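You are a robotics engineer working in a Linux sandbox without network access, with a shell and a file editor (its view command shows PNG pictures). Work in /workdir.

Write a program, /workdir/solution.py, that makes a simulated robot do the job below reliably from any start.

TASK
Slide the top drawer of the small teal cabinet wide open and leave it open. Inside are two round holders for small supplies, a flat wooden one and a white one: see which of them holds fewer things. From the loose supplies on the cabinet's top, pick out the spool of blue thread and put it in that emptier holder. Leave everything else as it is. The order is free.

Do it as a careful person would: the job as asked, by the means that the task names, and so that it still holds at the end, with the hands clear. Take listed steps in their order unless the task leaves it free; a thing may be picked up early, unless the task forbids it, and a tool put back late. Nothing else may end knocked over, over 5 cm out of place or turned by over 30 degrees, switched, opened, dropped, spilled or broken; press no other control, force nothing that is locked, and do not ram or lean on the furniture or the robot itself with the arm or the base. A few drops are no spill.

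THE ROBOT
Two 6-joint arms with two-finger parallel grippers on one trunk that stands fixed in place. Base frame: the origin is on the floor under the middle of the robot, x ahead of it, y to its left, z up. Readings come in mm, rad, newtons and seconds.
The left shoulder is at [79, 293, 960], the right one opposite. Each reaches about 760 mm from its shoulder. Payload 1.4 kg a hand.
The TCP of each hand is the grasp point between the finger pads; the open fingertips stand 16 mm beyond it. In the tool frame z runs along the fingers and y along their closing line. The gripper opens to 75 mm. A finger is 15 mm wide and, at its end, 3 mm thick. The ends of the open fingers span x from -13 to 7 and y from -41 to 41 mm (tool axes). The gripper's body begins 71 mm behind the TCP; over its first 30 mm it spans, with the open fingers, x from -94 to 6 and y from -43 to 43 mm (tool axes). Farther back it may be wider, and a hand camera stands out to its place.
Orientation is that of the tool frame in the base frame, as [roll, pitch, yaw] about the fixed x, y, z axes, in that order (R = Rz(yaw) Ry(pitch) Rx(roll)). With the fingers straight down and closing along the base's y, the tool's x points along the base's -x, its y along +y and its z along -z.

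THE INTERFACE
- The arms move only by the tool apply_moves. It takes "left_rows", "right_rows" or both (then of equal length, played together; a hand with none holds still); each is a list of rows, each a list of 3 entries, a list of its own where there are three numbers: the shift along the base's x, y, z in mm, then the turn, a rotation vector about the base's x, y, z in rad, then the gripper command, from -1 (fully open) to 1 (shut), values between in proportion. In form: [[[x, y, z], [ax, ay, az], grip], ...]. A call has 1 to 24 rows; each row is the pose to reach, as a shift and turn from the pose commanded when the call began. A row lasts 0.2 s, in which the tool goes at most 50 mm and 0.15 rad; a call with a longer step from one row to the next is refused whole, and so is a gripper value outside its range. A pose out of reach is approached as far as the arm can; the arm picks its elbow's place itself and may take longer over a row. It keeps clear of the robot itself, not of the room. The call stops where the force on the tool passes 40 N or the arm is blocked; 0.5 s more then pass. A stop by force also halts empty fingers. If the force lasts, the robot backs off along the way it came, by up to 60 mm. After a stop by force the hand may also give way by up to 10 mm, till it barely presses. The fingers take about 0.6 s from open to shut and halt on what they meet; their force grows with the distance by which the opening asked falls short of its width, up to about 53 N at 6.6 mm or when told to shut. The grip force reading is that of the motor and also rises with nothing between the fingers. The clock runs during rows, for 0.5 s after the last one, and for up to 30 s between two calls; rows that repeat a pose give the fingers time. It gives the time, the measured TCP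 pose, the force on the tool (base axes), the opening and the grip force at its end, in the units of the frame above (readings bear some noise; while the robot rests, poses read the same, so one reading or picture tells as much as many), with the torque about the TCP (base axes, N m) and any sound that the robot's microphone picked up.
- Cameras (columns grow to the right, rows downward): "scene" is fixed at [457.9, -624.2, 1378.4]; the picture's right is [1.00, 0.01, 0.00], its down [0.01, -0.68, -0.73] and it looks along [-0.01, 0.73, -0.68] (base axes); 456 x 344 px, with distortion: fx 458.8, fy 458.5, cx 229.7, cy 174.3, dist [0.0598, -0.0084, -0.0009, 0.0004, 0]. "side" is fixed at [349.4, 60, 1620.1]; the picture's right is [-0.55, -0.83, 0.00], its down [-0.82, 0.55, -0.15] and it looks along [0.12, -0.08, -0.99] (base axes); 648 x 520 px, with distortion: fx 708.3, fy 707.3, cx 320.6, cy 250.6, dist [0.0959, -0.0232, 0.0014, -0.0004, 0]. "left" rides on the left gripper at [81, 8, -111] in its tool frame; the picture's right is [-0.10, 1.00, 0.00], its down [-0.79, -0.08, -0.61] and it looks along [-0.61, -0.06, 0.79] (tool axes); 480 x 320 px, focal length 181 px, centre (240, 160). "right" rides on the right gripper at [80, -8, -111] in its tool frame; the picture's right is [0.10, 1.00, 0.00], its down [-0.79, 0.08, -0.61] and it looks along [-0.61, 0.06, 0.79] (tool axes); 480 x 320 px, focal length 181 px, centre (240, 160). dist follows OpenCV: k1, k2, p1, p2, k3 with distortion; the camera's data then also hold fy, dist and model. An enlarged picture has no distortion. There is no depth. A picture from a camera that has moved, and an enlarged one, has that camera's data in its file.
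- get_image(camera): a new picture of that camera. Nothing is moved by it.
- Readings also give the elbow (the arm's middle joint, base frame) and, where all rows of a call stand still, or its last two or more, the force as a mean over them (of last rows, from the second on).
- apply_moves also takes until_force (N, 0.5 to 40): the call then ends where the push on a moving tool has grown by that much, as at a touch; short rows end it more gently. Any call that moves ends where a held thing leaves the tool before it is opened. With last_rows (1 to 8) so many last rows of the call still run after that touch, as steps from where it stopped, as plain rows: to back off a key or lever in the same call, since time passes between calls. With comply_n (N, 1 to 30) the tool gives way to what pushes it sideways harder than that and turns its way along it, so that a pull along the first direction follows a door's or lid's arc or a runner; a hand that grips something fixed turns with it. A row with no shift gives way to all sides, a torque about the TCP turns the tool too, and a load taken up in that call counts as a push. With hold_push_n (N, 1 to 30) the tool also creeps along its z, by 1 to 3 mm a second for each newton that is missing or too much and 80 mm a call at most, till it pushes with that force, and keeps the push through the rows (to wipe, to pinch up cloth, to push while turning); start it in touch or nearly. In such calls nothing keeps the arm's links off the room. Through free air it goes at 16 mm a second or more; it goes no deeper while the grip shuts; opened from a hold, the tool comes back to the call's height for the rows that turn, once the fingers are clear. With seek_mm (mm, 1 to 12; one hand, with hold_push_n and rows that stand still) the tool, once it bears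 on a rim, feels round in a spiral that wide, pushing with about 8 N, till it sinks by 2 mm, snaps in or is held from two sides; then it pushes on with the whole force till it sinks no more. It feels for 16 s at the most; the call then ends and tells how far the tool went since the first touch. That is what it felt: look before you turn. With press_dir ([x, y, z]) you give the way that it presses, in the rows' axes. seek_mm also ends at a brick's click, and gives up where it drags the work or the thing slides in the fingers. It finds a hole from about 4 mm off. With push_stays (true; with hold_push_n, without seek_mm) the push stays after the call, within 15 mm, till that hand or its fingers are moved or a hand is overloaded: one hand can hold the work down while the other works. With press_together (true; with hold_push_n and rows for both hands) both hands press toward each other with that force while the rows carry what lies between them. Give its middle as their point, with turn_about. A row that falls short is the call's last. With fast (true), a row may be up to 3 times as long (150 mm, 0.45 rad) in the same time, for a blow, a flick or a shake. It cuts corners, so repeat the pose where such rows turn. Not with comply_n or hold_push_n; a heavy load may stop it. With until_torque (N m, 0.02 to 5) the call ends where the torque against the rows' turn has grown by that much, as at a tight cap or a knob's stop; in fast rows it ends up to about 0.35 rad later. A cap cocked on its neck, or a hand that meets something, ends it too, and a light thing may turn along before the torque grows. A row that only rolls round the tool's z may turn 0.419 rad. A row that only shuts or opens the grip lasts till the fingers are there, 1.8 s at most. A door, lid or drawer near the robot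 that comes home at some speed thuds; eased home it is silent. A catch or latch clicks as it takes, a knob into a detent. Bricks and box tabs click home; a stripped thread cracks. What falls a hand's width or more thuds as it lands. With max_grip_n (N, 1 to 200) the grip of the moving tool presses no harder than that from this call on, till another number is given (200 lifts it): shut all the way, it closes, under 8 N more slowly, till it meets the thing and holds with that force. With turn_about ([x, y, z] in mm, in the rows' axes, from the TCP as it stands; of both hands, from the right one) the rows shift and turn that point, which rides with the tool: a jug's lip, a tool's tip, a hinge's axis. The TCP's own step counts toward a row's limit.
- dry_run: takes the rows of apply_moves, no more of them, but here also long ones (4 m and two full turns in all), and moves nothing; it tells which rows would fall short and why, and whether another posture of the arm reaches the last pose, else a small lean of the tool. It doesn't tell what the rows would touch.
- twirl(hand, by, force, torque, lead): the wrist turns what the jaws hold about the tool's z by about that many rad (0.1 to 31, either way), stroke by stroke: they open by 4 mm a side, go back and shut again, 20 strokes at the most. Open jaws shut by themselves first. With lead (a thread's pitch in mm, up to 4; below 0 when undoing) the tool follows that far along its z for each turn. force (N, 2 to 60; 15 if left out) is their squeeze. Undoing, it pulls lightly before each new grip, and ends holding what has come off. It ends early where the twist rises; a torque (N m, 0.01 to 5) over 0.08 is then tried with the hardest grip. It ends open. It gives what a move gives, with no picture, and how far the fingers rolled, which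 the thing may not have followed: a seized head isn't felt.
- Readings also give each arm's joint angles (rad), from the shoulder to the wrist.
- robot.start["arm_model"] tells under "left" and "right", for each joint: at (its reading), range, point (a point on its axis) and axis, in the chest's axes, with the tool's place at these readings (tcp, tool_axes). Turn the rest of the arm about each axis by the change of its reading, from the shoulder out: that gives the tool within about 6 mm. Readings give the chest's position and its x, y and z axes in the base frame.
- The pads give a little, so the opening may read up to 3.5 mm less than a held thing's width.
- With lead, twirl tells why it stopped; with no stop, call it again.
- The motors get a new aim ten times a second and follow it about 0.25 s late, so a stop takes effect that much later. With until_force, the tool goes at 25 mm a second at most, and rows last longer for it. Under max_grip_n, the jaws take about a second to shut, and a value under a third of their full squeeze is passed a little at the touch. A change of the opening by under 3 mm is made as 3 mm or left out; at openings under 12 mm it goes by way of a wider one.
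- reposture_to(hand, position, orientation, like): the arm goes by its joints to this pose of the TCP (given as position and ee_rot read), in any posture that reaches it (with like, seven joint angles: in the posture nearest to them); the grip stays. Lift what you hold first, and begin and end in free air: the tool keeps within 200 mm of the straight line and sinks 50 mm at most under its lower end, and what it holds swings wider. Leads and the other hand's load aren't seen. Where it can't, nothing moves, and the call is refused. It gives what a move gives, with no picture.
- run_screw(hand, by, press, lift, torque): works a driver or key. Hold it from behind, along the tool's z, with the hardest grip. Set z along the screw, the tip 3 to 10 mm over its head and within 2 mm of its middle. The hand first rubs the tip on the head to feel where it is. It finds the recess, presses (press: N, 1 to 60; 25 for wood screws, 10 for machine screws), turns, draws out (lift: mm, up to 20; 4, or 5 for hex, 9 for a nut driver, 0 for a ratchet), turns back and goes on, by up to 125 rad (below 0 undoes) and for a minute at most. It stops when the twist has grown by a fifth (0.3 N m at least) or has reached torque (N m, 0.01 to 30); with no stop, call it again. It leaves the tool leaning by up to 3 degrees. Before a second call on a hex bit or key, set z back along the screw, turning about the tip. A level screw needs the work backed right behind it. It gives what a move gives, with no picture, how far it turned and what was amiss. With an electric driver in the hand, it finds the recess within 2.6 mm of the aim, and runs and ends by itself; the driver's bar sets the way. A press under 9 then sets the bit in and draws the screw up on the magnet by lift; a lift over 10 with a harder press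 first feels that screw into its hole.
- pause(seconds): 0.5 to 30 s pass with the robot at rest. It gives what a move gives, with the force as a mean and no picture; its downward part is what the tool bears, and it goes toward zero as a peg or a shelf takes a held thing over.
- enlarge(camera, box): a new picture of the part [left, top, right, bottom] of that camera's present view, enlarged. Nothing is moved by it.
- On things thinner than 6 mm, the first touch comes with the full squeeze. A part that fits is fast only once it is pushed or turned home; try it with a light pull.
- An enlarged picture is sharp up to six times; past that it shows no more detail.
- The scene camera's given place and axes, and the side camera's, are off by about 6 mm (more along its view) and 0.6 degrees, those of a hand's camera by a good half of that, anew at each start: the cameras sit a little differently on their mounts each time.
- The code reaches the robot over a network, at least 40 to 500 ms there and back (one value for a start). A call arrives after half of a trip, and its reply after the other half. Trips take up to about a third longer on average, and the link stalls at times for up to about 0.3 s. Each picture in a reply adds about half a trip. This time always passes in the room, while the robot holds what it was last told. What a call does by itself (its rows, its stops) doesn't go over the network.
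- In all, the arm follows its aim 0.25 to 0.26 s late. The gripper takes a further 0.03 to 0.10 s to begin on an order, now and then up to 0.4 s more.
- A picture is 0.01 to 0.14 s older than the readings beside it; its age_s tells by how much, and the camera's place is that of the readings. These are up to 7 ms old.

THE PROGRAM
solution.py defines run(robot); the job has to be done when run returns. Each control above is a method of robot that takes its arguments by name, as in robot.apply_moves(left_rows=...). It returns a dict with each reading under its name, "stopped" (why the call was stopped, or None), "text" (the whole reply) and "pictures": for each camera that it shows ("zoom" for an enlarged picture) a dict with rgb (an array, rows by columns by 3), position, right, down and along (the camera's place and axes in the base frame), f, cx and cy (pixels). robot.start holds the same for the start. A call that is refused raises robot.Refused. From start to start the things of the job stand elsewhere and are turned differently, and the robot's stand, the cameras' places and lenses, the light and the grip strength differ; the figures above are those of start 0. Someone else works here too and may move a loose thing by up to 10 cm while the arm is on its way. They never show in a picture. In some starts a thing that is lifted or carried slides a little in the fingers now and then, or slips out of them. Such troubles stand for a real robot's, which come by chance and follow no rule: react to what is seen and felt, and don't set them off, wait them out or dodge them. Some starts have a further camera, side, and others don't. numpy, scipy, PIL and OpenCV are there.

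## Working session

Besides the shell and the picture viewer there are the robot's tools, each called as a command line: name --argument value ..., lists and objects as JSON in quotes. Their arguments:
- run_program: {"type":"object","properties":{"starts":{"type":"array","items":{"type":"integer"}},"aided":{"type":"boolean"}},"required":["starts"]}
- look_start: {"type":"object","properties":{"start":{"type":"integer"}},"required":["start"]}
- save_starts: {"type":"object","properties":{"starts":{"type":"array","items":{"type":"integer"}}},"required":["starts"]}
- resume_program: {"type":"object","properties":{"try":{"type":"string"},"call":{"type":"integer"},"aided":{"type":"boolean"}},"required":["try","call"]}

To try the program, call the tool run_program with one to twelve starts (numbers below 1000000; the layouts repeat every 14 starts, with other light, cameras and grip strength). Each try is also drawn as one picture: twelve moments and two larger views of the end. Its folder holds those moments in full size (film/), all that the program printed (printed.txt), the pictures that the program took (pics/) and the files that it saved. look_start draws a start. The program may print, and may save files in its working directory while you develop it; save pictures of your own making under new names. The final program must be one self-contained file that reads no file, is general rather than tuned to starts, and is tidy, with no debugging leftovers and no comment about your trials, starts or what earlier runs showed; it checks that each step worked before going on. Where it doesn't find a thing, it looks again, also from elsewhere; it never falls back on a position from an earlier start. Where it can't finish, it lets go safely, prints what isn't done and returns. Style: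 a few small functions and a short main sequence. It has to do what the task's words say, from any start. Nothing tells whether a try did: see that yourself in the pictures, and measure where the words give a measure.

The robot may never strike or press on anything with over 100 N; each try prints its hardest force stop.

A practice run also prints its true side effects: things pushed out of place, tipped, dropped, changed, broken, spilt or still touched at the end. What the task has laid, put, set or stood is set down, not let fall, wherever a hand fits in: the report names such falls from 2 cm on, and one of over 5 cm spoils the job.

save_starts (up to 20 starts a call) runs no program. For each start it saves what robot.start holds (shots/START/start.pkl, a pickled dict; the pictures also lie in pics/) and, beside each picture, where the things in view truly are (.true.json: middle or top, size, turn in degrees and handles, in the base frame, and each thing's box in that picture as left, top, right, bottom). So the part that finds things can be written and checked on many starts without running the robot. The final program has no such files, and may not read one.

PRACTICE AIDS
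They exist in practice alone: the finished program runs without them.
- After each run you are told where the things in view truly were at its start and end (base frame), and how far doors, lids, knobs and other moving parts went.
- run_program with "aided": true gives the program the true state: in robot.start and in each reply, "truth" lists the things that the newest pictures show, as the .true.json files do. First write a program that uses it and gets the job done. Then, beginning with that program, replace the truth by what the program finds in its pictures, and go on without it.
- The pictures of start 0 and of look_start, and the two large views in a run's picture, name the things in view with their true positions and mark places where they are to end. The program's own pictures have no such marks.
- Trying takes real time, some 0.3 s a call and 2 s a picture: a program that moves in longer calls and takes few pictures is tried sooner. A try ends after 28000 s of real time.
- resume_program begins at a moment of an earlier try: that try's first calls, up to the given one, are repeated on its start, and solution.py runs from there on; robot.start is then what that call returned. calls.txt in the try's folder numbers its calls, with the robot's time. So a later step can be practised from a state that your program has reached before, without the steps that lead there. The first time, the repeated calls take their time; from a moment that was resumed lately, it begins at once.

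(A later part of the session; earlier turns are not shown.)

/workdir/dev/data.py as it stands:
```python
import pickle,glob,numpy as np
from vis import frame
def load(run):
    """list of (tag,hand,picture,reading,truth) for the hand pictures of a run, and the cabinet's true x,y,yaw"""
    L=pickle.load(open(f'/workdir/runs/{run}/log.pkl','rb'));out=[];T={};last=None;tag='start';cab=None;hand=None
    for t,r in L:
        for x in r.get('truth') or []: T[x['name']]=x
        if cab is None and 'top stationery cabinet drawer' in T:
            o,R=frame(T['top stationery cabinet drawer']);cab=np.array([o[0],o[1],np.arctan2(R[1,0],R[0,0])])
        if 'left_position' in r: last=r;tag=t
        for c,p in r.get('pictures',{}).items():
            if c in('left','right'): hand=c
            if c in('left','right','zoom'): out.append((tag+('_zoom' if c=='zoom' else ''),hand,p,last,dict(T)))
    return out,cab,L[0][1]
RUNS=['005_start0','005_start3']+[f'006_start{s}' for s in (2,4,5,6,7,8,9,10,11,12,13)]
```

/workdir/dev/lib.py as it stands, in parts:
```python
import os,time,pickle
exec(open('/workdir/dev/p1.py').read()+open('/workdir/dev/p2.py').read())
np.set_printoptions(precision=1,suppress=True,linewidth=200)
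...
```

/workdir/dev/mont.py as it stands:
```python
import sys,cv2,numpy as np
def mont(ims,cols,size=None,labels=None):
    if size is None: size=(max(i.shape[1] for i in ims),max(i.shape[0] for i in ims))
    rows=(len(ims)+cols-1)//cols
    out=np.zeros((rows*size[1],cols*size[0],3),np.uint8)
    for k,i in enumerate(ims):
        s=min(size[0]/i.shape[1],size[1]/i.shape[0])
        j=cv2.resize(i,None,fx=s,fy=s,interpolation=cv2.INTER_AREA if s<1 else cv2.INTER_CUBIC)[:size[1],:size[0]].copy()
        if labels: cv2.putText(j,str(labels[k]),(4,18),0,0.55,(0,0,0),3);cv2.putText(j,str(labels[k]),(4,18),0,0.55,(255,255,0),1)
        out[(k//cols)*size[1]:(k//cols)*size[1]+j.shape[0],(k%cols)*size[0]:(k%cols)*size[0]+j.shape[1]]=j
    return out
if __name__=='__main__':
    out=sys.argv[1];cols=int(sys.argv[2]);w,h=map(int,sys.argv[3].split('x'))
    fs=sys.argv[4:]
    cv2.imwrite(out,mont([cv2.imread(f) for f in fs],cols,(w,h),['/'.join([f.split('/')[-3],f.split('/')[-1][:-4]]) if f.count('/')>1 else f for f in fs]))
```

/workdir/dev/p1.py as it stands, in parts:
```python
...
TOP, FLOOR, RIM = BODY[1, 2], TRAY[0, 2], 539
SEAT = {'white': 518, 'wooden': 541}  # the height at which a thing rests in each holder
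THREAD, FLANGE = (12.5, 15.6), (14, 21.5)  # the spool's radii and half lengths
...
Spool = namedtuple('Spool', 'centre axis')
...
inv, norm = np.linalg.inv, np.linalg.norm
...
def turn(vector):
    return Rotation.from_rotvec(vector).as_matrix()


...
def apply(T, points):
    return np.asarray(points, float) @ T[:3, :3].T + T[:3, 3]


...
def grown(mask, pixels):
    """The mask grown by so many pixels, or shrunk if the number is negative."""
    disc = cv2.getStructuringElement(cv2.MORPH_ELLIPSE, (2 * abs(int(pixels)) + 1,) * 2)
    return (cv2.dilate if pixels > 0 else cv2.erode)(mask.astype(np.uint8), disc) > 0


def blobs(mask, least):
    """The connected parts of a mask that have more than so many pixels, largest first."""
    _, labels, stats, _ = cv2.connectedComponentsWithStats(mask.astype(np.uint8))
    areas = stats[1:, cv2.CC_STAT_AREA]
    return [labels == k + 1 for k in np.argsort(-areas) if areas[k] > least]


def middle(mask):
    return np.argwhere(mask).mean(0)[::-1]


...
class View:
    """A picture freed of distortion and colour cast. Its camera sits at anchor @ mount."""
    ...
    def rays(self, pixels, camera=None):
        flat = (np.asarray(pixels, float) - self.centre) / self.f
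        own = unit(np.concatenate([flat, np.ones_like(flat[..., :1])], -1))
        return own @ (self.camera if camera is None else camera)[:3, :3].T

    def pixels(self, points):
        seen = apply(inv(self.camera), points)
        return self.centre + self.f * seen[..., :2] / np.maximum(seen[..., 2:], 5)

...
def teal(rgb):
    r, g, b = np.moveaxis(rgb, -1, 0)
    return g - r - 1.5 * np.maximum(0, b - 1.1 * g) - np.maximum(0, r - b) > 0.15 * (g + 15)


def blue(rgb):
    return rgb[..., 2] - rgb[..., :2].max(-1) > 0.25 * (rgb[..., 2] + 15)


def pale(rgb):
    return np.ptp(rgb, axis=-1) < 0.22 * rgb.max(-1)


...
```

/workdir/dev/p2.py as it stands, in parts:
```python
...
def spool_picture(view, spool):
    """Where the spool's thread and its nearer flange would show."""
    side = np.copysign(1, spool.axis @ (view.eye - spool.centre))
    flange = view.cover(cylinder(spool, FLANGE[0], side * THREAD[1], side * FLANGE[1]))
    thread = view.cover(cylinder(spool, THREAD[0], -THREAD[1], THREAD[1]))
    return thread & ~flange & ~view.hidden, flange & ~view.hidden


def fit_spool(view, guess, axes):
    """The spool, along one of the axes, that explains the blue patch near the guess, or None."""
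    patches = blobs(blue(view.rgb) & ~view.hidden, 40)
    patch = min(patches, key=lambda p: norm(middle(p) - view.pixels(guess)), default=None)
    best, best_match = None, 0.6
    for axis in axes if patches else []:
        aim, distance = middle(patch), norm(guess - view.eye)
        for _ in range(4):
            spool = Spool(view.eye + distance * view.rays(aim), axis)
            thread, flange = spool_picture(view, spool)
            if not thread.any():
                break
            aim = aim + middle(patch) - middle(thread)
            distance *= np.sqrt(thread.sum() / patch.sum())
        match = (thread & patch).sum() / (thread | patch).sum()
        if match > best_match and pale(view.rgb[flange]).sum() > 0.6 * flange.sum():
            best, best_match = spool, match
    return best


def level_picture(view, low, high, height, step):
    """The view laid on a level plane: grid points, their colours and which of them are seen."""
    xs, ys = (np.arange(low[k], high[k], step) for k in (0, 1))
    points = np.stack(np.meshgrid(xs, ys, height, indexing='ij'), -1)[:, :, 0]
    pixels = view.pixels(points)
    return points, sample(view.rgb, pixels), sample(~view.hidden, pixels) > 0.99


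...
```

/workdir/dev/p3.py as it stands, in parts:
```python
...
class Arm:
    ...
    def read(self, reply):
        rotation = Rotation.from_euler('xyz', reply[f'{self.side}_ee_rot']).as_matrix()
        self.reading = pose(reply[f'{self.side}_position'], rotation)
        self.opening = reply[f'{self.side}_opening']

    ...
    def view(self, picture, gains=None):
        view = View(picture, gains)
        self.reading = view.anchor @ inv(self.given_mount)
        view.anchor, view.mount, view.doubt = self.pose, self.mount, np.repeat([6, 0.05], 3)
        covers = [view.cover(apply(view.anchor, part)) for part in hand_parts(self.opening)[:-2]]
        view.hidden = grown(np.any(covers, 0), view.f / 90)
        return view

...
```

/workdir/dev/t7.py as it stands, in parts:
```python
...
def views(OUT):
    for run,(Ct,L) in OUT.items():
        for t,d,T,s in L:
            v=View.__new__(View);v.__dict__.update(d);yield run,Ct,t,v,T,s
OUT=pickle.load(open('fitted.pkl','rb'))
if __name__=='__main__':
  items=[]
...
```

```bash
cd /workdir; ls runs | tail -20; cat runs/011_start1/trace.txt | cut -c1-220
```

```text
004_start1
005_start0
005_start3
006_start10
006_start11
006_start12
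006_start13
006_start2
006_start4
006_start5
006_start6
006_start7
006_start8
006_start9
007_start12
007_start26
008_start12
009_start12
010_start10
011_start1
 => mount_shift [ 3.2 -0.8  4. ] 
 => mount_shift [-2.2 -2.8  1.5] 
 find_cabinet Cell 
   => fit_views [<[-29.5   8.1   0. ] z[  0.   0. 100.]>,0.76] 
   => fit_views [<[-12.6  85.    0. ] z[  0.   0. 100.]>,0.76] 
   => fit_views [<[ -7.4 -67.5   0. ] z[  0.   0. 100.]>,0.76] 
   park right 
     move right <[-154.5 -137.3  900. ] z[  -0.    1. -100.]> 
       . 3.9 F [0.0, 0.2, -2.4]  
     =>  True at <[-155.5 -138.2  894.1] z[  -2.    0. -100.]> open 75.0
     move right <[-235.6 -307.5  960. ] z[ 17.   0. -98.]> 
       . 6.2 F [2.4, 1.2, 0.5]  
     =>  True at <[-231.8 -306.   966.1] z[ 19.   0. -98.]> open 75.0
   move left <[-100.   40.  840.] z[ 37.   0. -93.]> 150 
     . 9.2 F [-2.9, 3.6, 1.5]  
   =>  True at <[-102.6   43.   841.7] z[ 37.  -1. -93.]> open 75.0
     => fit_views [<[0. 0. 0.] z[  0.   0. 100.]>,0.98] 
   => look View err [ 6.4  7.4 -2.4  2.2  2.8 -0.7] pose <[-95.2  50.3 839.4] z[ 32.   3. -95.]> #0
   => fit_views [<[2.3 3.3 0. ] z[  0.   0. 100.]>,0.80] 
 pull_handle Cell 0 
     . {}
   => reaches [True,True,True,True,True,True,True] 
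   move left <[-34.7  24.4 626.4] z[ 42. -15. -90.]> 150 
     . 13.6 F [-5.0, 3.9, 5.3]  
   =>  True at <[-33.9  20.4 628.6] z[ 41. -17. -90.]> open 38.0
     => fit_views [<[0. 0. 0.] z[  0.   0. 100.]>,0.28] 
   => look View err [ 5.6  4.7 -5.9  3.   2.5 -0.9] pose <[-31.7  19.4 625.6] z[ 41. -16. -90.]> #1
   move left <[-11.7  16.2 577.1] z[ 42. -15. -90.]> 60 
     . 16.1 F [-4.0, 2.6, 3.6]  
   =>  True at <[-11.1  14.9 577.5] z[ 42. -16. -89.]> open 38.0
   move left <[ -1.3  12.4 554.7] z[ 42. -15. -90.]> 60 
     . 17.6 F [-4.8, 2.6, 2.7]  
   =>  True at <[ -0.6  11.7 555.1] z[ 42. -15. -90.]> open 38.0
     . 20.4 F [-7.1, 5.8, 7.7]  
   => set_fingers None at <[ -2.9  13.1 553. ] z[ 40. -15. -90.]> open 11.8
     . {'left hand would fall short': "row 13, 14, 15 (row 13: the arm would meet the robot's body; short by 18.0 mm and 0.0 rad; no clear posture reaches the last pose from here; it does with the tool turned by [-0.017,
   => reaches [True,True,True,True,True,True,True,True] 
   move left <[-240.6   12.3  554.9] z[ 21. -10. -97.]> {'speed': 60}
     . 25.6 F [3.7, -3.0, 0.1]  
   =>  True at <[-227.5    4.7  551.9] z[ 26. -12. -96.]> open 12.3
     . 27.1 F [1.4, -0.1, -2.8]  
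   => set_fingers None at <[-235.9   13.1  548.9] z[ 24. -10. -97.]> open 34.5
   move left <[-247.7   18.   597.3] z[ 24. -10. -97.]> {'speed': 60}
     . 29.1 F [2.3, -1.1, -2.8]  
   =>  True at <[-250.9   21.6  596.6] z[ 22.  -8. -97.]> open 34.5
 measure_slide Cell 
   move left <[-110.   15.  790.] z[   0.    0. -100.]> 150 
     . 31.6 F [-8.8, 6.2, 1.3]  
   =>  True at <[-111.5   12.5  798.8] z[   1.   -1. -100.]> open 74.4
     => fit_views [<[0. 0. 0.] z[  0.   0. 100.]>,0.37] 
   => look View err [ 1.   5.7  0.7  2.1  2.8 -1.1] pose <[-116.2   13.7  804.4] z[   1.   -2. -100.]> #2
 =>  228 
 push_front Cell 
   move left <[-150.   20.  646.] z[-17.   0. -98.]> 150 
     . 35.6 F [-0.9, 1.4, 0.6]  
   =>  True at <[-148.1   19.4  642.4] z[-19.   1. -98.]> open 10.7
     => fit_views [<[0. 0. 0.] z[  0.   0. 100.]>,0.42] 
   => look View err [3.4 6.7 1.5 1.3 2.7 0.3] pose <[-144.4   19.8  642.5] z[-18.  -1. -98.]> #3
   move left <[-150.   20.  596.] z[-17.   0. -98.]> 60 
     . 37.8 F [-4.5, 4.9, 2.5]  
   =>  True at <[-151.1   21.3  600. ] z[-18.  -1. -98.]> open 0.0
   move left <[-150.   20.  596.] z[-17.   0. -98.]> 60 
     . 38.9 F [0.1, 1.7, 0.8]  
   =>  True at <[-149.1   19.3  594.6] z[-17.  -0. -99.]> open 0.0
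   move left <[-150.   20.  596.] z[-17.   0. -98.]> 60 
     . 40.1 F [-0.9, 1.2, -0.3]  
   =>  True at <[-150.9   20.3  595.1] z[-17.   0. -98.]> open 0.0
   move left <[-243.   20.  596.] z[-17.   0. -98.]> {'speed': 50}
     . 43.0 F [4.8, -1.0, -4.6]  
   =>  True at <[-230.1   22.   588.9] z[-13.   1. -99.]> open 0.0
   move left <[-215.1   22.   588.9] z[-13.   1. -99.]> {'speed': 60}
     . 44.4 F [-2.0, 1.8, 1.2]  
   =>  True at <[-227.9   20.8  594.5] z[-16.   1. -99.]> open 0.0
   move left <[-227.9   20.8  644.5] z[-16.   1. -99.]> 
     . 45.7 F [0.4, -2.3, -2.9]  
   =>  True at <[-228.4   21.8  639.8] z[-17.   2. -99.]> open 0.0
 measure_slide Cell 
   move left <[-110.   15.  790.] z[   0.    0. -100.]> 150 
     . 48.1 F [2.8, -2.2, -1.0]  
   =>  True at <[-114.9   13.4  788.2] z[  -2.   -1. -100.]> open 75.0
     => fit_views [<[0. 0. 0.] z[  0.   0. 100.]>,0.37] 
   => look View err [ 5.6  5.1 -1.7  1.6  2.7 -0.7] pose <[-112.3   11.6  784.7] z[  -2.   -1. -100.]> #4
 =>  288 
 emptier_holder Cell 
   move left <[-110.   15.  790.] z[   0.    0. -100.]> 150 
     . 49.7 F [3.4, -2.7, -1.2]  
   =>  True at <[-109.6   14.3  789.1] z[   0.    0. -100.]> open 75.0
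     => fit_views [<[0. 0. 0.] z[  0.   0. 100.]>,0.36] 
   => look View err [ 4.7  5.3 -1.3  1.7  2.9 -0.7] pose <[-109.6   14.3  789.3] z[  -0.    0. -100.]> #5
   => find_holder Holder[white, [-164.  -46.  539.], 51] 
   => zoom View  #6
   => count_things 0 
   => find_holder Holder[wooden, [-167.   53.  539.], 41] 
   => zoom View  #7
   => count_things 3 
 =>  white 
 search_top Cell 
   move left <[-100.   40.  840.] z[ 37.   0. -93.]> 150 
     . 53.8 F [5.0, -3.8, -0.9]  
   =>  True at <[-98.6  42.1 843.1] z[ 38.   3. -92.]> open 75.0
     => fit_views [<[0. 0. 0.] z[  0.   0. 100.]>,0.64] 
   => look View err [ 1.8  6.1 -4.4  2.4  2.6 -1.2] pose <[-100.6   43.   839.9] z[ 39.   4. -92.]> #8
   spot_spool left View 
     => zoom View  #9
     => fit_spool Spool[[ 64.   94.8 639. ], [0. 0. 1.]] 
   =>  Spool[[ 62.7  94.9 640.7], [0. 0. 1.]] 
   move left <[-100.  -50.  780.] z[ 64.   0. -77.]> 150 
     . 57.7 F [-2.2, 3.5, 0.9]  
   =>  True at <[-100.4  -50.   786.8] z[ 65.   5. -76.]> open 75.0
     => fit_views [<[0. 0. 0.] z[  0.   0. 100.]>,0.51] 
   => look View err [ 7.1  7.9 -7.8  3.2  2.5 -1.1] pose <[-93.9 -48.3 783.3] z[ 65.   6. -76.]> #10
   spot_spool left View 
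     => zoom View  #11
     => fit_spool Spool[[ 65.   96.6 643.4], [0. 0. 1.]] 
   =>  Spool[[ 66.3  97.2 642.6], [0. 0. 1.]] 
   => clutter_boxes [[[161.00,-25.00,620.00],[228.00,18.00,638.00]],[[80.00,-136.00,620.00],[120.00,-72.00,638.00]],[[224.00,-136.00,620.00],[345.00,-108.00,638.00]],[[164.00,-136.00,620.00],[231.00,-102.00,638.00]],[[80
 =>  Spool[[ 66.3  97.2 642.6], [0. 0. 1.]] 
 pick_up left Spool[[ 66.3  97.2 642.6], [0. 0. 1.]] 
   plan_grasp left Spool[[ 66.3  97.2 642.6], [0. 0. 1.]] 
       . {'left hand would fall short': 'row 1, 2, 3, 4, 5, 6, 7, 8, 9, 10, 11, 12, 13, 14, 15, 16, 17, 18, 19, 20, 21, 22, 23, 24 (row 1: the arm is stretched; short by 49.0 mm and 0.122 rad; another posture of the arm 
     => reaches [False,False,False,False,False,False,False,False] 
       . {'left hand would fall short': 'row 1, 2, 3, 4, 5, 6 (row 1: the arm is stretched; short by 50.0 mm and 0.122 rad; another posture of the arm reaches the last pose)'}
     => reaches [False,False,False,False,False,False,True,True] 
   =>  [<[ 64.5  97.7 648.9] z[ 33.  -9. -94.]>,55] 
   move left <[ 41.4 103.9 734.7] z[ 33.  -9. -94.]> 150 
     . 62.1 F [-6.7, 2.9, 0.7]  
   =>  True at <[ 42.1 104.2 737.8] z[ 34.  -8. -94.]> open 55.0
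     => fit_views [<[0. 0. 0.] z[  0.   0. 100.]>,0.52] 
   => look View err [ 2.2  1.7 -3.5  0.9  2.8 -1.2] pose <[ 38.   97.9 741.8] z[ 33. -12. -94.]> #12
   spot_spool left View 
     => zoom View  #13
     => fit_spool Spool[[ 63.9  94.6 641.8], [0. 0. 1.]] 
   =>  Spool[[ 64.1  94.5 641.6], [0. 0. 1.]] 
   move left <[ 50.7  98.1 680.8] z[ 33.  -9. -94.]> 60 
     . 65.2 F [-6.6, 2.5, 2.4]  
   =>  True at <[ 48.3  96.3 679.6] z[ 32. -10. -94.]> open 55.0
   move left <[ 50.7  98.1 680.8] z[ 33.  -9. -94.]> 60 
     . 66.3 F [1.8, -0.6, 0.6]  
   =>  True at <[ 51.4  98.2 679.8] z[ 33.  -9. -94.]> open 55.0
     => fit_views [<[0. 0. 0.] z[  0.   0. 100.]>,0.49] 
   => look View err [ 2.7  2.7 -3.6  0.8  3.  -1.2] pose <[ 52.3  99.4 679.6] z[ 33.  -9. -94.]> #14
   spot_spool left View 
     => zoom View  #15
     => fit_spool Spool[[ 64.   94.5 642.7], [0. 0. 1.]] 
   =>  Spool[[ 64.8  94.3 642. ], [0. 0. 1.]] 
   move left <[ 63.   94.8 648.3] z[ 33.  -9. -94.]> 60 
     . 68.8 F [-6.5, 3.0, 2.9]  
   =>  True at <[ 63.8  94.1 650.2] z[ 34.  -9. -94.]> open 55.0
   move left <[ 63.   94.8 648.3] z[ 33.  -9. -94.]> 60 
     . 70.0 F [-3.6, 1.2, 1.1]  
   =>  True at <[ 63.7  94.7 649.5] z[ 34.  -9. -94.]> open 55.0
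     . 73.4 F [-12.6, 5.9, 5.3]  
   => set_fingers None at <[ 63.2  95.4 648.9] z[ 33.  -8. -94.]> open 25.4
   move left <[ 63.2  95.4 673.9] z[ 33.  -8. -94.]> {'speed': 50}
     . 75.0 F [5.3, -1.5, -3.6]  
   =>  True at <[ 56.   97.9 657. ] z[ 31.  -7. -95.]> open 25.4
 =>  True 
 set_down Cell white 
   plan_release left [-164.  -46.  518.] 18.31 
       . {}
     => reaches [True,True,True,True,True,True,True,True] 
   =>  <[-165.7  -46.   546.8] z[ 31.   0. -95.]> 
   move left <[ 56.   97.9 657. ] z[ 31.  -7. -95.]> 80 
     . 77.1 F [-5.1, 3.4, 0.5]  
   =>  True at <[ 55.1  98.2 657.5] z[ 31.  -7. -95.]> open 25.4
   move left <[-165.7  -46.   657. ] z[ 31.   0. -95.]> 80 
     . 81.9 F [1.3, -0.5, -1.1]  
   =>  True at <[-162.3  -44.1  661.9] z[ 32.   2. -95.]> open 25.4
   move left <[-165.7  -46.   621.8] z[ 31.   0. -95.]> 80 
     . 83.5 F [1.0, -1.0, 0.0]  
   =>  True at <[-161.4  -49.8  631.3] z[ 33.  -1. -94.]> open 25.4
     => fit_views [<[0. 0. 0.] z[  0.   0. 100.]>,0.84] 
   => look View err [  3.7  11.3 -10.    2.7   1.3  -0.9] pose <[-159.6  -41.1  624.5] z[ 36.   3. -93.]> #16
   => find_holder Holder[white, [-173.  -48.  539.], 51] 
   plan_release left [-173.  -48.  518.] 18.31 
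       . {}
     => reaches [True,True,True,True,True,True,True,True] 
   =>  <[-174.7  -48.   546.8] z[ 31.   0. -95.]> 
   move left <[-174.7  -48.   581.8] z[ 31.   0. -95.]> 80 
     . 85.9 F [-1.8, 2.1, 2.6]  
   =>  True at <[-175.5  -45.4  582.8] z[ 31.   1. -95.]> open 25.4
     => fit_views [<[0. 0. 0.] z[  0.   0. 100.]>,0.85] 
   => look View err [  6.2  12.3 -10.5   2.8   2.2  -0.8] pose <[-172.2  -44.4  581.8] z[ 30.   1. -96.]> #17
   => find_holder None 
   move left <[-174.7  -48.   558.8] z[ 31.   0. -95.]> 60 
     . 87.7 F [-0.9, 4.2, 3.6]  
   =>  True at <[-177.4  -48.7  558.2] z[ 31.  -0. -95.]> open 25.4
   move left <[-174.7  -48.   558.8] z[ 31.   0. -95.]> 60 
     . 88.8 F [-2.1, 2.5, 2.9]  
   =>  True at <[-174.6  -50.8  559.5] z[ 31.  -1. -95.]> open 25.4
   move left <[-174.7  -48.   558.8] z[ 31.   0. -95.]> 60 
     . 90.0 F [0.6, 0.2, 1.4]  
   =>  True at <[-172.9  -51.6  559.8] z[ 32.  -1. -95.]> open 25.4
   move left <[-174.7  -48.   544.8] z[ 31.   0. -95.]> {'speed': 20}
     . 91.7 F [-0.1, -0.4, 0.5]  
   =>  True at <[-174.2  -47.6  547.9] z[ 31.   0. -95.]> open 25.4
   let_go left 
       . 93.3 F [-1.9, 3.1, 3.4]  
     => set_fingers None at <[-175.4  -46.6  544.7] z[ 31.   1. -95.]> open 48.4
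     move left <[-175.4  -46.6  589.7] z[ 31.   1. -95.]> {'speed': 60}
       . 95.0 F [2.9, -3.2, -3.2]  
     =>  True at <[-178.2  -42.4  580.3] z[ 31.   1. -95.]> open 48.4
 search_drawer Cell 
   move left <[-110.   15.  790.] z[   0.    0. -100.]> 150 
     . 98.8 F [0.6, -0.6, 0.1]  
   =>  True at <[-107.8   12.9  794.8] z[  -7.    0. -100.]> open 75.0
     => fit_views [<[0. 0. 0.] z[  0.   0. 100.]>,0.38] 
   => look View err [ 2.8  6.6 -0.6  1.9  2.1 -0.9] pose <[-110.6    6.8  804.4] z[  -7.   -2. -100.]> #18
   => find_holder Holder[white, [-165.  -42.  539.], 51] 
   => find_holder Holder[wooden, [-167.   56.  539.], 41] 
   spot_spool left View 
     => zoom View  #19
     => fit_spool None 
   move left <[-20.  10. 780.] z[ 17.   0. -98.]> 150 
     . 101.5 F [-7.9, 5.6, 0.2]  
   =>  True at <[-23.3   8.4 784.4] z[ 16.  -1. -99.]> open 75.0
     => fit_views [<[0. 0. 0.] z[  0.   0. 100.]>,0.53] 
   => look View err [ 1.4  5.5 -4.   1.5  2.7 -0.9] pose <[-23.9   6.9 781. ] z[ 15.  -2. -99.]> #20
   => find_holder Holder[white, [-164.  -45.  539.], 51] 
   => find_holder Holder[wooden, [-167.   53.  539.], 41] 
   spot_spool left View 
     => zoom View  #21
     => fit_spool None 
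     => zoom View  #22
     => fit_spool Spool[[-258.9 -132.3  335.3], [0. 0. 1.]] 
   move left <[-190.   10.  770.] z[   0.    0. -100.]> 150 
     . 105.1 F [3.1, -2.2, -1.6]  
   =>  True at <[-187.7   14.6  760.7] z[  -0.    2. -100.]> open 75.0
     => fit_views [<[0. 0. 0.] z[  0.   0. 100.]>,0.44] 
   => look View err [ 3.4  7.8 -4.4  2.6  1.9 -0.4] pose <[-185.    16.4  760.2] z[   1.    4. -100.]> #23
   => find_holder Holder[white, [-166.  -44.  539.], 51] 
   => find_holder Holder[wooden, [-168.   54.  539.], 41] 
   spot_spool left View 
     => zoom View  #24
     => fit_spool None 
     => zoom View  #25
     => fit_spool None 
 search_top Cell 
   move left <[-100.   40.  840.] z[ 37.   0. -93.]> 150 
     . 108.7 F [-1.4, 0.4, -1.9]  
   =>  True at <[-105.4   41.7  839.1] z[ 38.   2. -92.]> open 75.0
     => fit_views [<[0. 0. 0.] z[  0.   0. 100.]>,0.63] 
   => look View err [ 0.1  5.1 -5.3  2.3  2.5 -1.4] pose <[-107.6   38.8  838.2] z[ 37.   1. -93.]> #26
   spot_spool left View 
     => zoom View  #27
     => fit_spool None 
   move left <[-100.  -50.  780.] z[ 64.   0. -77.]> 150 
     . 112.6 F [-2.1, 4.2, 1.5]  
   =>  True at <[-98.  -50.1 789. ] z[ 65.   5. -75.]> open 75.0
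     => fit_views [<[0. 0. 0.] z[  0.   0. 100.]>,0.55] 
   => look View err [ 6.5  7.7 -8.5  3.3  2.4 -1.2] pose <[-90.8 -47.3 785.8] z[ 66.   6. -75.]> #28
   spot_spool left View 
   => clutter_boxes [[[164.00,-136.00,620.00],[342.00,-102.00,638.00]],[[161.00,-25.00,620.00],[228.00,21.00,638.00]],[[80.00,-136.00,620.00],[123.00,-72.00,638.00]],[[80.00,-136.00,620.00],[123.00,-96.00,720.00]],[[164.
 park left 
   move left <[-90.8 -47.3 885.8] z[ 66.   6. -75.]> 
     . 114.8 F [0.4, 0.8, -2.0]  
   =>  True at <[-90.7 -46.4 873.7] z[ 65.   8. -76.]> open 75.0
   move left <[-236.3  295.6  960. ] z[ 17.   0. -98.]> 
     . 118.3 F [0.5, -1.3, -2.4]  
   =>  True at <[-236.6  290.4  966.3] z[ 18.   3. -98.]> open 75.0
```

View /workdir/runs/011_start1/film.png

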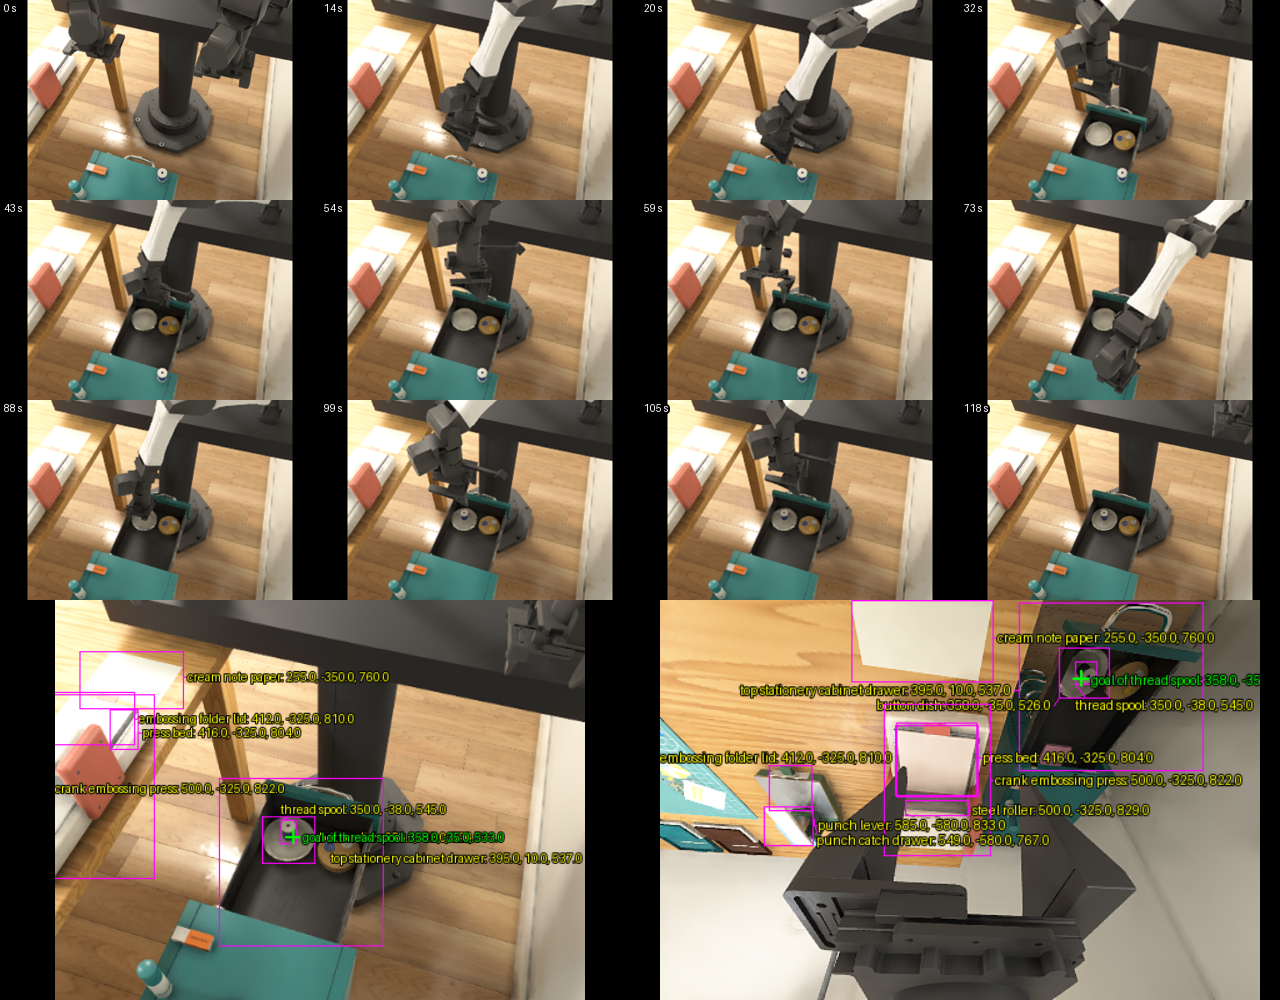

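```bash
cd /workdir; cat dev/lib.py dev/tr.py; cat > dev/rv.py <<'E'
import sys, pickle
sys.path.insert(0,'/workdir/dev')
from lib import *
def rviews(run):
    out=[]
    for name,d,slide,load,fb in pickle.load(open(f'/workdir/runs/{run}/views.pkl','rb')):
        v=View.__new__(View); v.__dict__.update(d); v.rgb=v.rgb.astype(np.float32); v.name=name; v.slide=slide; v.load=load and Spool(*load); v.from_base=fb
        out.append(v)
    return out
if __name__=='__main__':
    vs=rviews(sys.argv[1]); ims=[]
    for k in map(int,sys.argv[2:]):
        v=vs[k]; im=v.rgb.clip(0,255).astype(np.uint8).copy()
        im=cv2.resize(im,(480,320))
        cv2.putText(im,str(k),(5,20),0,0.7,(255,255,0),2); ims.append(im)
    while len(ims)%3: ims.append(ims[0]*0)
    cv2.imwrite('/workdir/viz/rv.png',np.vstack([np.hstack(ims[i:i+3]) for i in range(0,len(ims),3)])[...,::-1])
E
python3 dev/rv.py 011_start1 15 16 17 18 19 20 21 23 24
```

```text
import os,time,pickle
exec(open('/workdir/dev/p1.py').read()+open('/workdir/dev/p2.py').read())
np.set_printoptions(precision=1,suppress=True,linewidth=200)
from data import *
from mont import mont
def tcp(r,h): return pose(r[h+'_position'],Rotation.from_euler('xyz',r[h+'_ee_rot']).as_matrix())
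def hview(pic,r,h,sh,gains=None):
    v=View(pic,gains);v.mount=pose(sh)@inv(tcp(r,h))@v.anchor;v.anchor=tcp(r,h);v.doubt=np.repeat([6,.05],3)
    v.hidden=grown(np.any([v.cover(apply(v.anchor,p)) for p in hand_parts(r[h+'_opening'])[:-2]],0),v.f/90);return v
def img(v,s=1): return cv2.resize(np.clip(v.rgb[...,::-1],0,255).astype(np.uint8),None,fx=s,fy=s,interpolation=cv2.INTER_CUBIC)
def dbox(im,v,B,col,s=1):
    import draw;draw.box(im,v,v.camera,B,col,s)
import pickle,sys
for d in sys.argv[1:]:
    L=pickle.load(open(d+'/log.pkl','rb'));print(d)
    for tag,r in L:
        T={t['name']:t for t in r.get('truth',[])}
        if r.get('pictures') and 'button dish' in T and 'top stationery cabinet drawer' in T:
            print('  ',tag,list(r['pictures']),T['button dish']['centre'],T['top stationery cabinet drawer']['now'],T.get('lid',{}).get('centre'))
```

View /workdir/viz/rv.png

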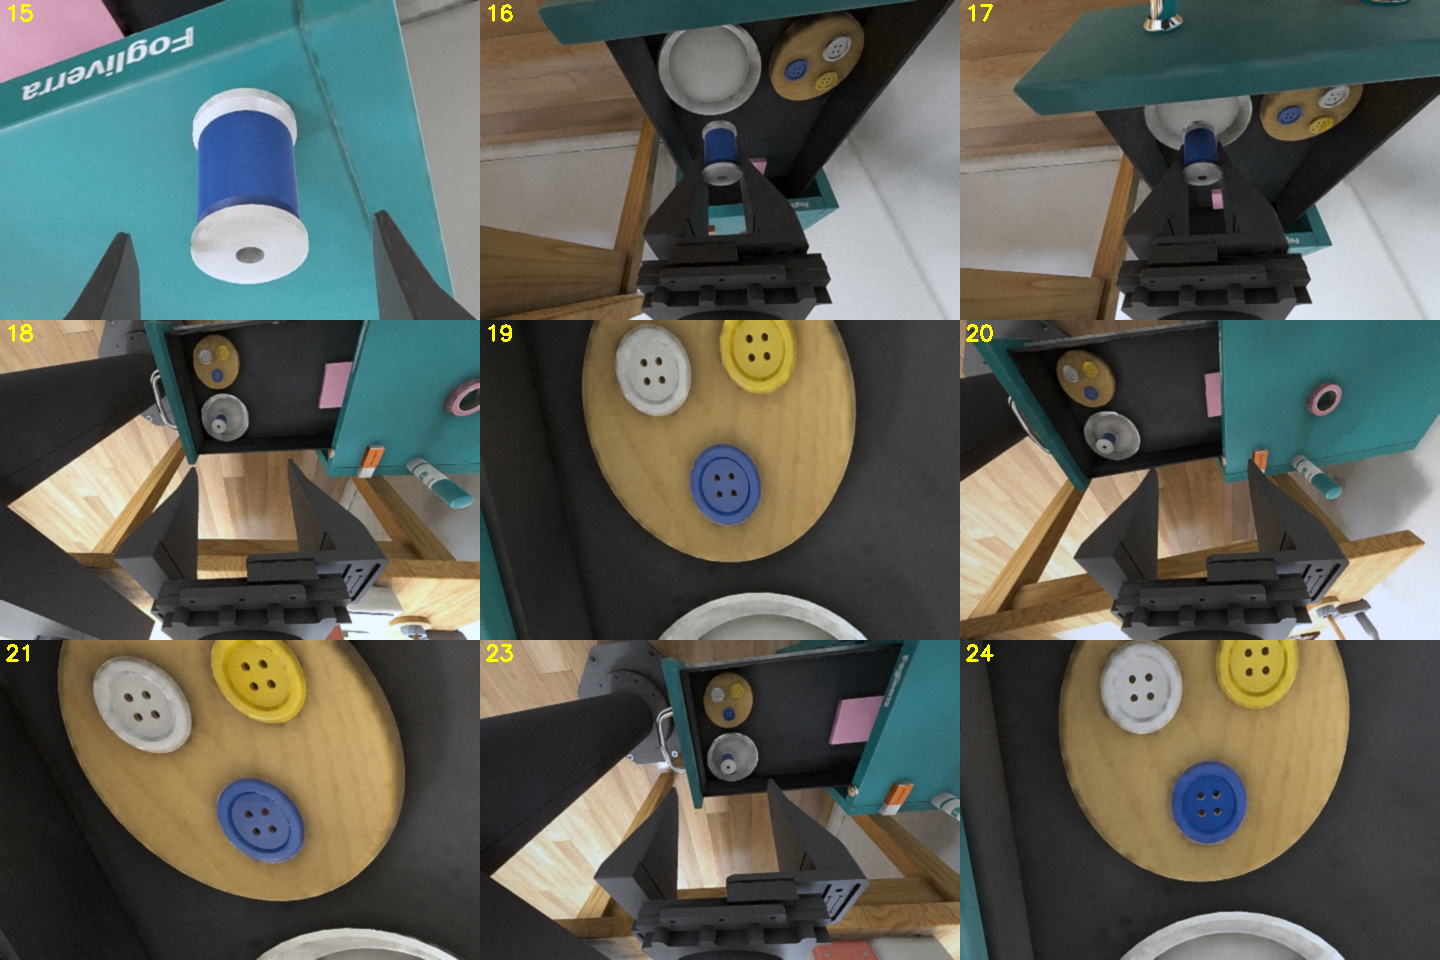

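```bash
cd /workdir; python3 dev/rv.py 011_start1 22 25 26 27 28 8; cat > dev/t12.py <<'E'
from rv import *
vs=rviews('011_start1')
for k in (22,25):
    v=vs[k]
    sp=Spool(np.array([-170.,-48,545]),Z)
    t,f=spool_picture(v,sp); b=blue(v.rgb)
    print(k,t.sum(),b.sum(),[p.sum() for p in blobs(b,40)], v.eye, v.pixels(sp.centre))
    print(v.rgb[t].mean(0))
E
cd dev; python3 t12.py
```

```text
22 3490 1441 [np.int64(1424)] [-33.07  92.22 887.37] [242.86 184.08]
[ 92.53  98.07 113.01]
25 2330 409 [np.int64(382)] [-180.18   95.22  871.81] [264.76 196.93]
[ 98.97 106.27 124.7 ]
```

View /workdir/viz/rv.png

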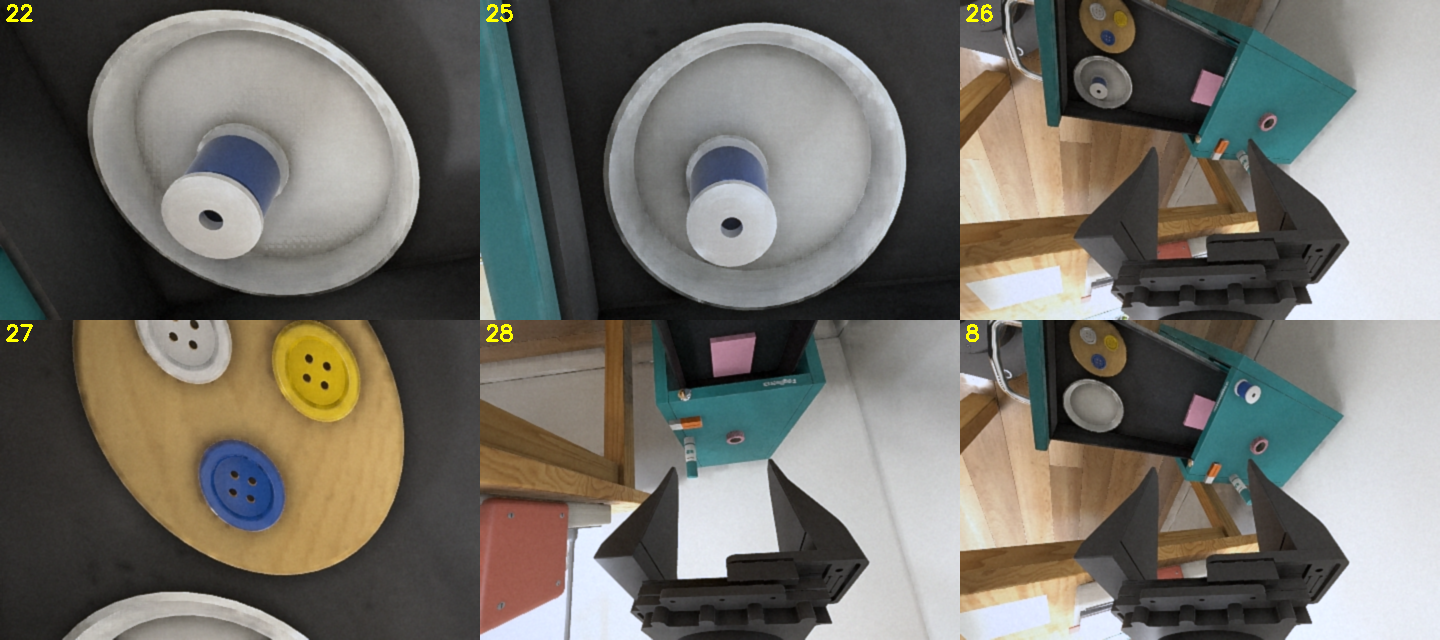

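```bash
cd /workdir/dev; cat > t12.py <<'E'
from rv import *
import lib
vs=rviews('011_start1')
def sc(rgb): return (rgb[..., 2] - rgb[..., :2].max(-1))/(rgb[..., 2] + 15)
axes = [Z] + [turn(Z * angle) @ X for angle in np.arange(0, np.pi, np.pi / 18)]
for th in (0.25,0.18,0.14,0.11,0.08):
    lib.blue=lambda rgb:sc(rgb)>th
    print('th',th)
    for k,g in ((22,(-170,-48,545)),(25,(-170,-48,545)),(9,(64,95,641)),(11,(64,95,641)),(13,(64,95,641)),(15,(64,95,641)),(19,(-167,35,541)),(24,(-167,35,541))):
        s=fit_spool(vs[k],np.array(g,float),axes); print('  ',k,s and (s.centre,s.axis),end='')
    print()
    print([[int(p.sum()) for p in blobs(lib.blue(vs[k].rgb)&~vs[k].hidden,3)][:6] for k in (18,20,23,26,8,10)])
v=vs[15]; t=teal(v.rgb); print(np.percentile(sc(v.rgb)[grown(t,-4)],[1,50,99,100])*100)
E
python3 t12.py; cat t7.py; cat data.py
```

```text
th 0.25
   22 (array([-258.19, -131.45,  337.43]), array([0., 0., 1.]))   25 None   9 (array([ 63.66,  94.83, 639.53]), array([0., 0., 1.]))   11 (array([ 65.21,  96.69, 643.25]), array([0., 0., 1.]))   13 (array([ 63.99,  94.55, 641.68]), array([0., 0., 1.]))   15 (array([ 64.07,  94.51, 642.64]), array([0., 0., 1.]))   19 None   24 None
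[[47], [26, 22, 5, 5], [92, 17], [103], [123, 83], [212]]
th 0.18
   22 (array([-194.46,  -68.54,  495.85]), array([0., 0., 1.]))   25 (array([-171.48,  -76.88,  474.93]), array([0., 0., 1.]))   9 (array([ 59.44,  95.22, 645.04]), array([0., 0., 1.]))   11 (array([ 60.83,  94.63, 645.86]), array([0., 0., 1.]))   13 (array([ 61.64,  95.27, 645.07]), array([0., 0., 1.]))   15 (array([ 62.08,  95.22, 644.64]), array([0., 0., 1.]))   19 None   24 None
[[87, 18], [106, 54], [109, 38], [127, 24], [149, 128], [245]]
th 0.14
   22 (array([-185.6 ,  -59.72,  518.7 ]), array([0., 0., 1.]))   25 (array([ -132.06, -1344.63, -2229.86]), array([0.77, 0.64, 0.  ]))   9 (array([ 56.37,  95.47, 649.  ]), array([0., 0., 1.]))   11 (array([ 58.51,  93.48, 647.27]), array([0., 0., 1.]))   13 (array([ 60.28,  95.66, 647.  ]), array([0., 0., 1.]))   15 (array([ 60.93,  95.6 , 645.83]), array([0., 0., 1.]))   19 None   24 None
[[92, 27], [111, 67], [117, 45], [134, 37], [159, 136], [262]]
th 0.11
   22 (array([-180.85,  -54.94,  531.2 ]), array([0., 0., 1.]))   25 (array([-154.7 , -629.2 , -657.84]), array([0., 0., 1.]))   9 (array([ 54.53,  95.64, 651.38]), array([0., 0., 1.]))   11 (array([ 56.28,  92.37, 648.63]), array([0., 0., 1.]))   13 (array([ 59.3 ,  95.93, 648.38]), array([0., 0., 1.]))   15 (array([ 60.05,  95.93, 646.7 ]), array([0., 0., 1.]))   19 None   24 None
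[[100, 38], [117, 79], [121, 56, 30, 20, 15, 11], [141, 49], [178, 141], [282]]
th 0.08
   22 (array([-177.38,  -51.47,  540.18]), array([0., 0., 1.]))   25 (array([-159.47, -495.29, -368.38]), array([0., 0., 1.]))   9 (array([ 51.26,  95.88, 655.58]), array([0., 0., 1.]))   11 (array([ 53.58,  91.04, 650.22]), array([0., 0., 1.]))   13 (array([ 57.75,  96.4 , 650.54]), array([0., 0., 1.]))   15 (array([ 58.85,  96.34, 647.9 ]), array([0., 0., 1.]))   19 None   24 None
[[106, 45, 30, 21, 18, 14], [129, 127, 91, 89, 28, 24], [619, 125, 68, 63, 56, 53], [747, 143, 59, 47, 16, 5], [887, 199, 146, 20, 7, 6], [1626, 1428, 303, 8, 7, 6]]
[1.45 5.14 7.43 9.36]
from lib import *
import lib
from scipy.sparse import lil_matrix
def views(OUT):
    for run,(Ct,L) in OUT.items():
        for t,d,T,s in L:
            v=View.__new__(View);v.__dict__.update(d);yield run,Ct,t,v,T,s
OUT=pickle.load(open('fitted.pkl','rb'))
if __name__=='__main__':
  items=[]
  B0,P0=BODY.copy(),PANEL.copy()
  for run,Ct,t,v,T,s in views(OUT):
    if t in('look0','look1','pre','up','over','spool'):
        o=teal_outline(v);g=outline_gaps(v,o,v.camera,s);items.append([v,o[abs(g)<2.5],s])
  def setdims(y):
    BODY[:]=B0+[[0,-y[0],y[1]],[y[2],y[0],0]];PANEL[:]=P0+[[0,-y[3],y[4]],[y[5],y[3],y[6]]]
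  N=7;n=[len(i[1])+6 for i in items];J=lil_matrix((sum(n)+N,N+6*len(items)));J[:,:N]=1;k=0
  for i,m in enumerate(n): J[k:k+m,N+6*i:N+6*i+6]=1;k+=m
  def res(y):
    setdims(y);out=[]
    for (v,o,s),x in zip(items,y[N:].reshape(-1,6)):
        g=outline_gaps(v,o,nudged(v.anchor,x*np.repeat([8,.05],3))@v.mount,s)/.5;out+=[g/np.sqrt(1+g*g),x]
    return np.concatenate(out+[y[:N]/10])
  y0=np.zeros(N+6*len(items));f=least_squares(res,y0,jac_sparsity=J,max_nfev=25,x_scale='jac');print(f.x[:N],f.cost,(res(y0)**2).sum()/2)
  setdims(f.x);print(BODY,PANEL)
import pickle,glob,numpy as np
from vis import frame
def load(run):
    """list of (tag,hand,picture,reading,truth) for the hand pictures of a run, and the cabinet's true x,y,yaw"""
    L=pickle.load(open(f'/workdir/runs/{run}/log.pkl','rb'));out=[];T={};last=None;tag='start';cab=None;hand=None
    for t,r in L:
        for x in r.get('truth') or []: T[x['name']]=x
        if cab is None and 'top stationery cabinet drawer' in T:
            o,R=frame(T['top stationery cabinet drawer']);cab=np.array([o[0],o[1],np.arctan2(R[1,0],R[0,0])])
        if 'left_position' in r: last=r;tag=t
        for c,p in r.get('pictures',{}).items():
            if c in('left','right'): hand=c
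            if c in('left','right','zoom'): out.append((tag+('_zoom' if c=='zoom' else ''),hand,p,last,dict(T)))
    return out,cab,L[0][1]
RUNS=['005_start0','005_start3']+[f'006_start{s}' for s in (2,4,5,6,7,8,9,10,11,12,13)]
```

```bash
cd /workdir/dev; python3 - <<'E'
import re
p=open('p1.py').read()
p=p.replace("""def blue(rgb):
    return rgb[..., 2] - rgb[..., :2].max(-1) > 0.25 * (rgb[..., 2] + 15)
""","""def blueness(rgb):
    return (rgb[..., 2] - rgb[..., :2].max(-1)) / (rgb[..., 2] + 15)
""")
p=p.replace("SEAT = {'white': 518, 'wooden': 541}","SEAT = {'white': 523, 'wooden': 541}")
open('p1.py','w').write(p)
p=open('p2.py').read()
a=p.index('def fit_spool'); b=p.index('def level_picture')
p=p[:a]+'''def blue_patches(view, least):
    """The blue patches, each outlined where it is about half as blue as in its middle."""
    score = blueness(view.rgb) * ~view.hidden
    return [grown(core, 3) & (score > 0.45 * np.median(score[core])) for core in blobs(score > 0.15, least)]


def fit_spool(view, guess, axes):
    """The spool near the guess, along one of the axes, that explains a blue patch best, or None."""
    best, best_match = None, 0.6
    for patch, axis in itertools.product(blue_patches(view, 150)[:2], axes):
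        aim, distance = middle(patch), norm(guess - view.eye)
        for _ in range(4):
            spool = Spool(view.eye + distance * view.rays(aim), axis)
            thread, flange = spool_picture(view, spool)
            if not thread.any():
                break
            aim = aim + middle(patch) - middle(thread)
            distance *= np.sqrt(thread.sum() / patch.sum())
        match = (thread & patch).sum() / (thread | patch).sum()
        if match > best_match and pale(view.rgb[flange]).sum() > 0.6 * flange.sum():
            best, best_match = spool, match
    return best


'''+p[b:]
open('p2.py','w').write(p)
E
cat > t12.py <<'E'
from rv import *
import lib
vs=rviews('011_start1')
axes = [Z] + [turn(Z * angle) @ X for angle in np.arange(0, np.pi, np.pi / 18)]
for k,g in ((22,(-170,-48,545)),(25,(-170,-48,545)),(9,(64,95,641)),(11,(64,95,641)),(13,(64,95,641)),(15,(64,95,641)),(19,(-167,35,541)),(24,(-167,35,541))):
    t=time.time();s=fit_spool(vs[k],np.array(g,float),axes); print('  ',k,s and (s.centre,s.axis),round(time.time()-t,2))
print([[int(p.sum()) for p in blue_patches(vs[k],4)][:6] for k in (18,20,23,26,8,10)])
for k in (16,17):
    v=vs[k]; L=v.load; g=apply(v.anchor,L.centre)
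    ax=[v.anchor[:3,:3]@turn(Y*a)@L.axis for a in np.radians(np.arange(-40,41,5))]
    s=fit_spool(v,g,ax); print(k,L,s and (apply(inv(v.anchor),s.centre),s.axis@v.anchor[:3,:3]))
E
python3 t12.py
```

```text
   22 (array([-180.99,  -55.12,  530.74]), array([0., 0., 1.])) 0.12
   25 (array([-173.27,  -55.5 ,  527.92]), array([0., 0., 1.])) 0.12
   9 (array([ 59.  ,  95.25, 645.6 ]), array([0., 0., 1.])) 0.11
   11 (array([ 60.28,  94.34, 646.19]), array([0., 0., 1.])) 0.13
   13 (array([ 61.62,  95.28, 645.13]), array([0., 0., 1.])) 0.13
   15 (array([ 62.08,  95.22, 644.64]), array([0., 0., 1.])) 0.12
   19 None 0.12
   24 None 0.11
[[100, 44], [117, 80], [115, 61], [135, 57], [154, 137], [250]]
16 Spool(centre=array([ 0.58, -0.  ,  7.13]), axis=array([-0.34,  0.01, -0.94])) None
17 Spool(centre=array([ 0.58, -0.  ,  7.13]), axis=array([-0.34,  0.01, -0.94])) None
```

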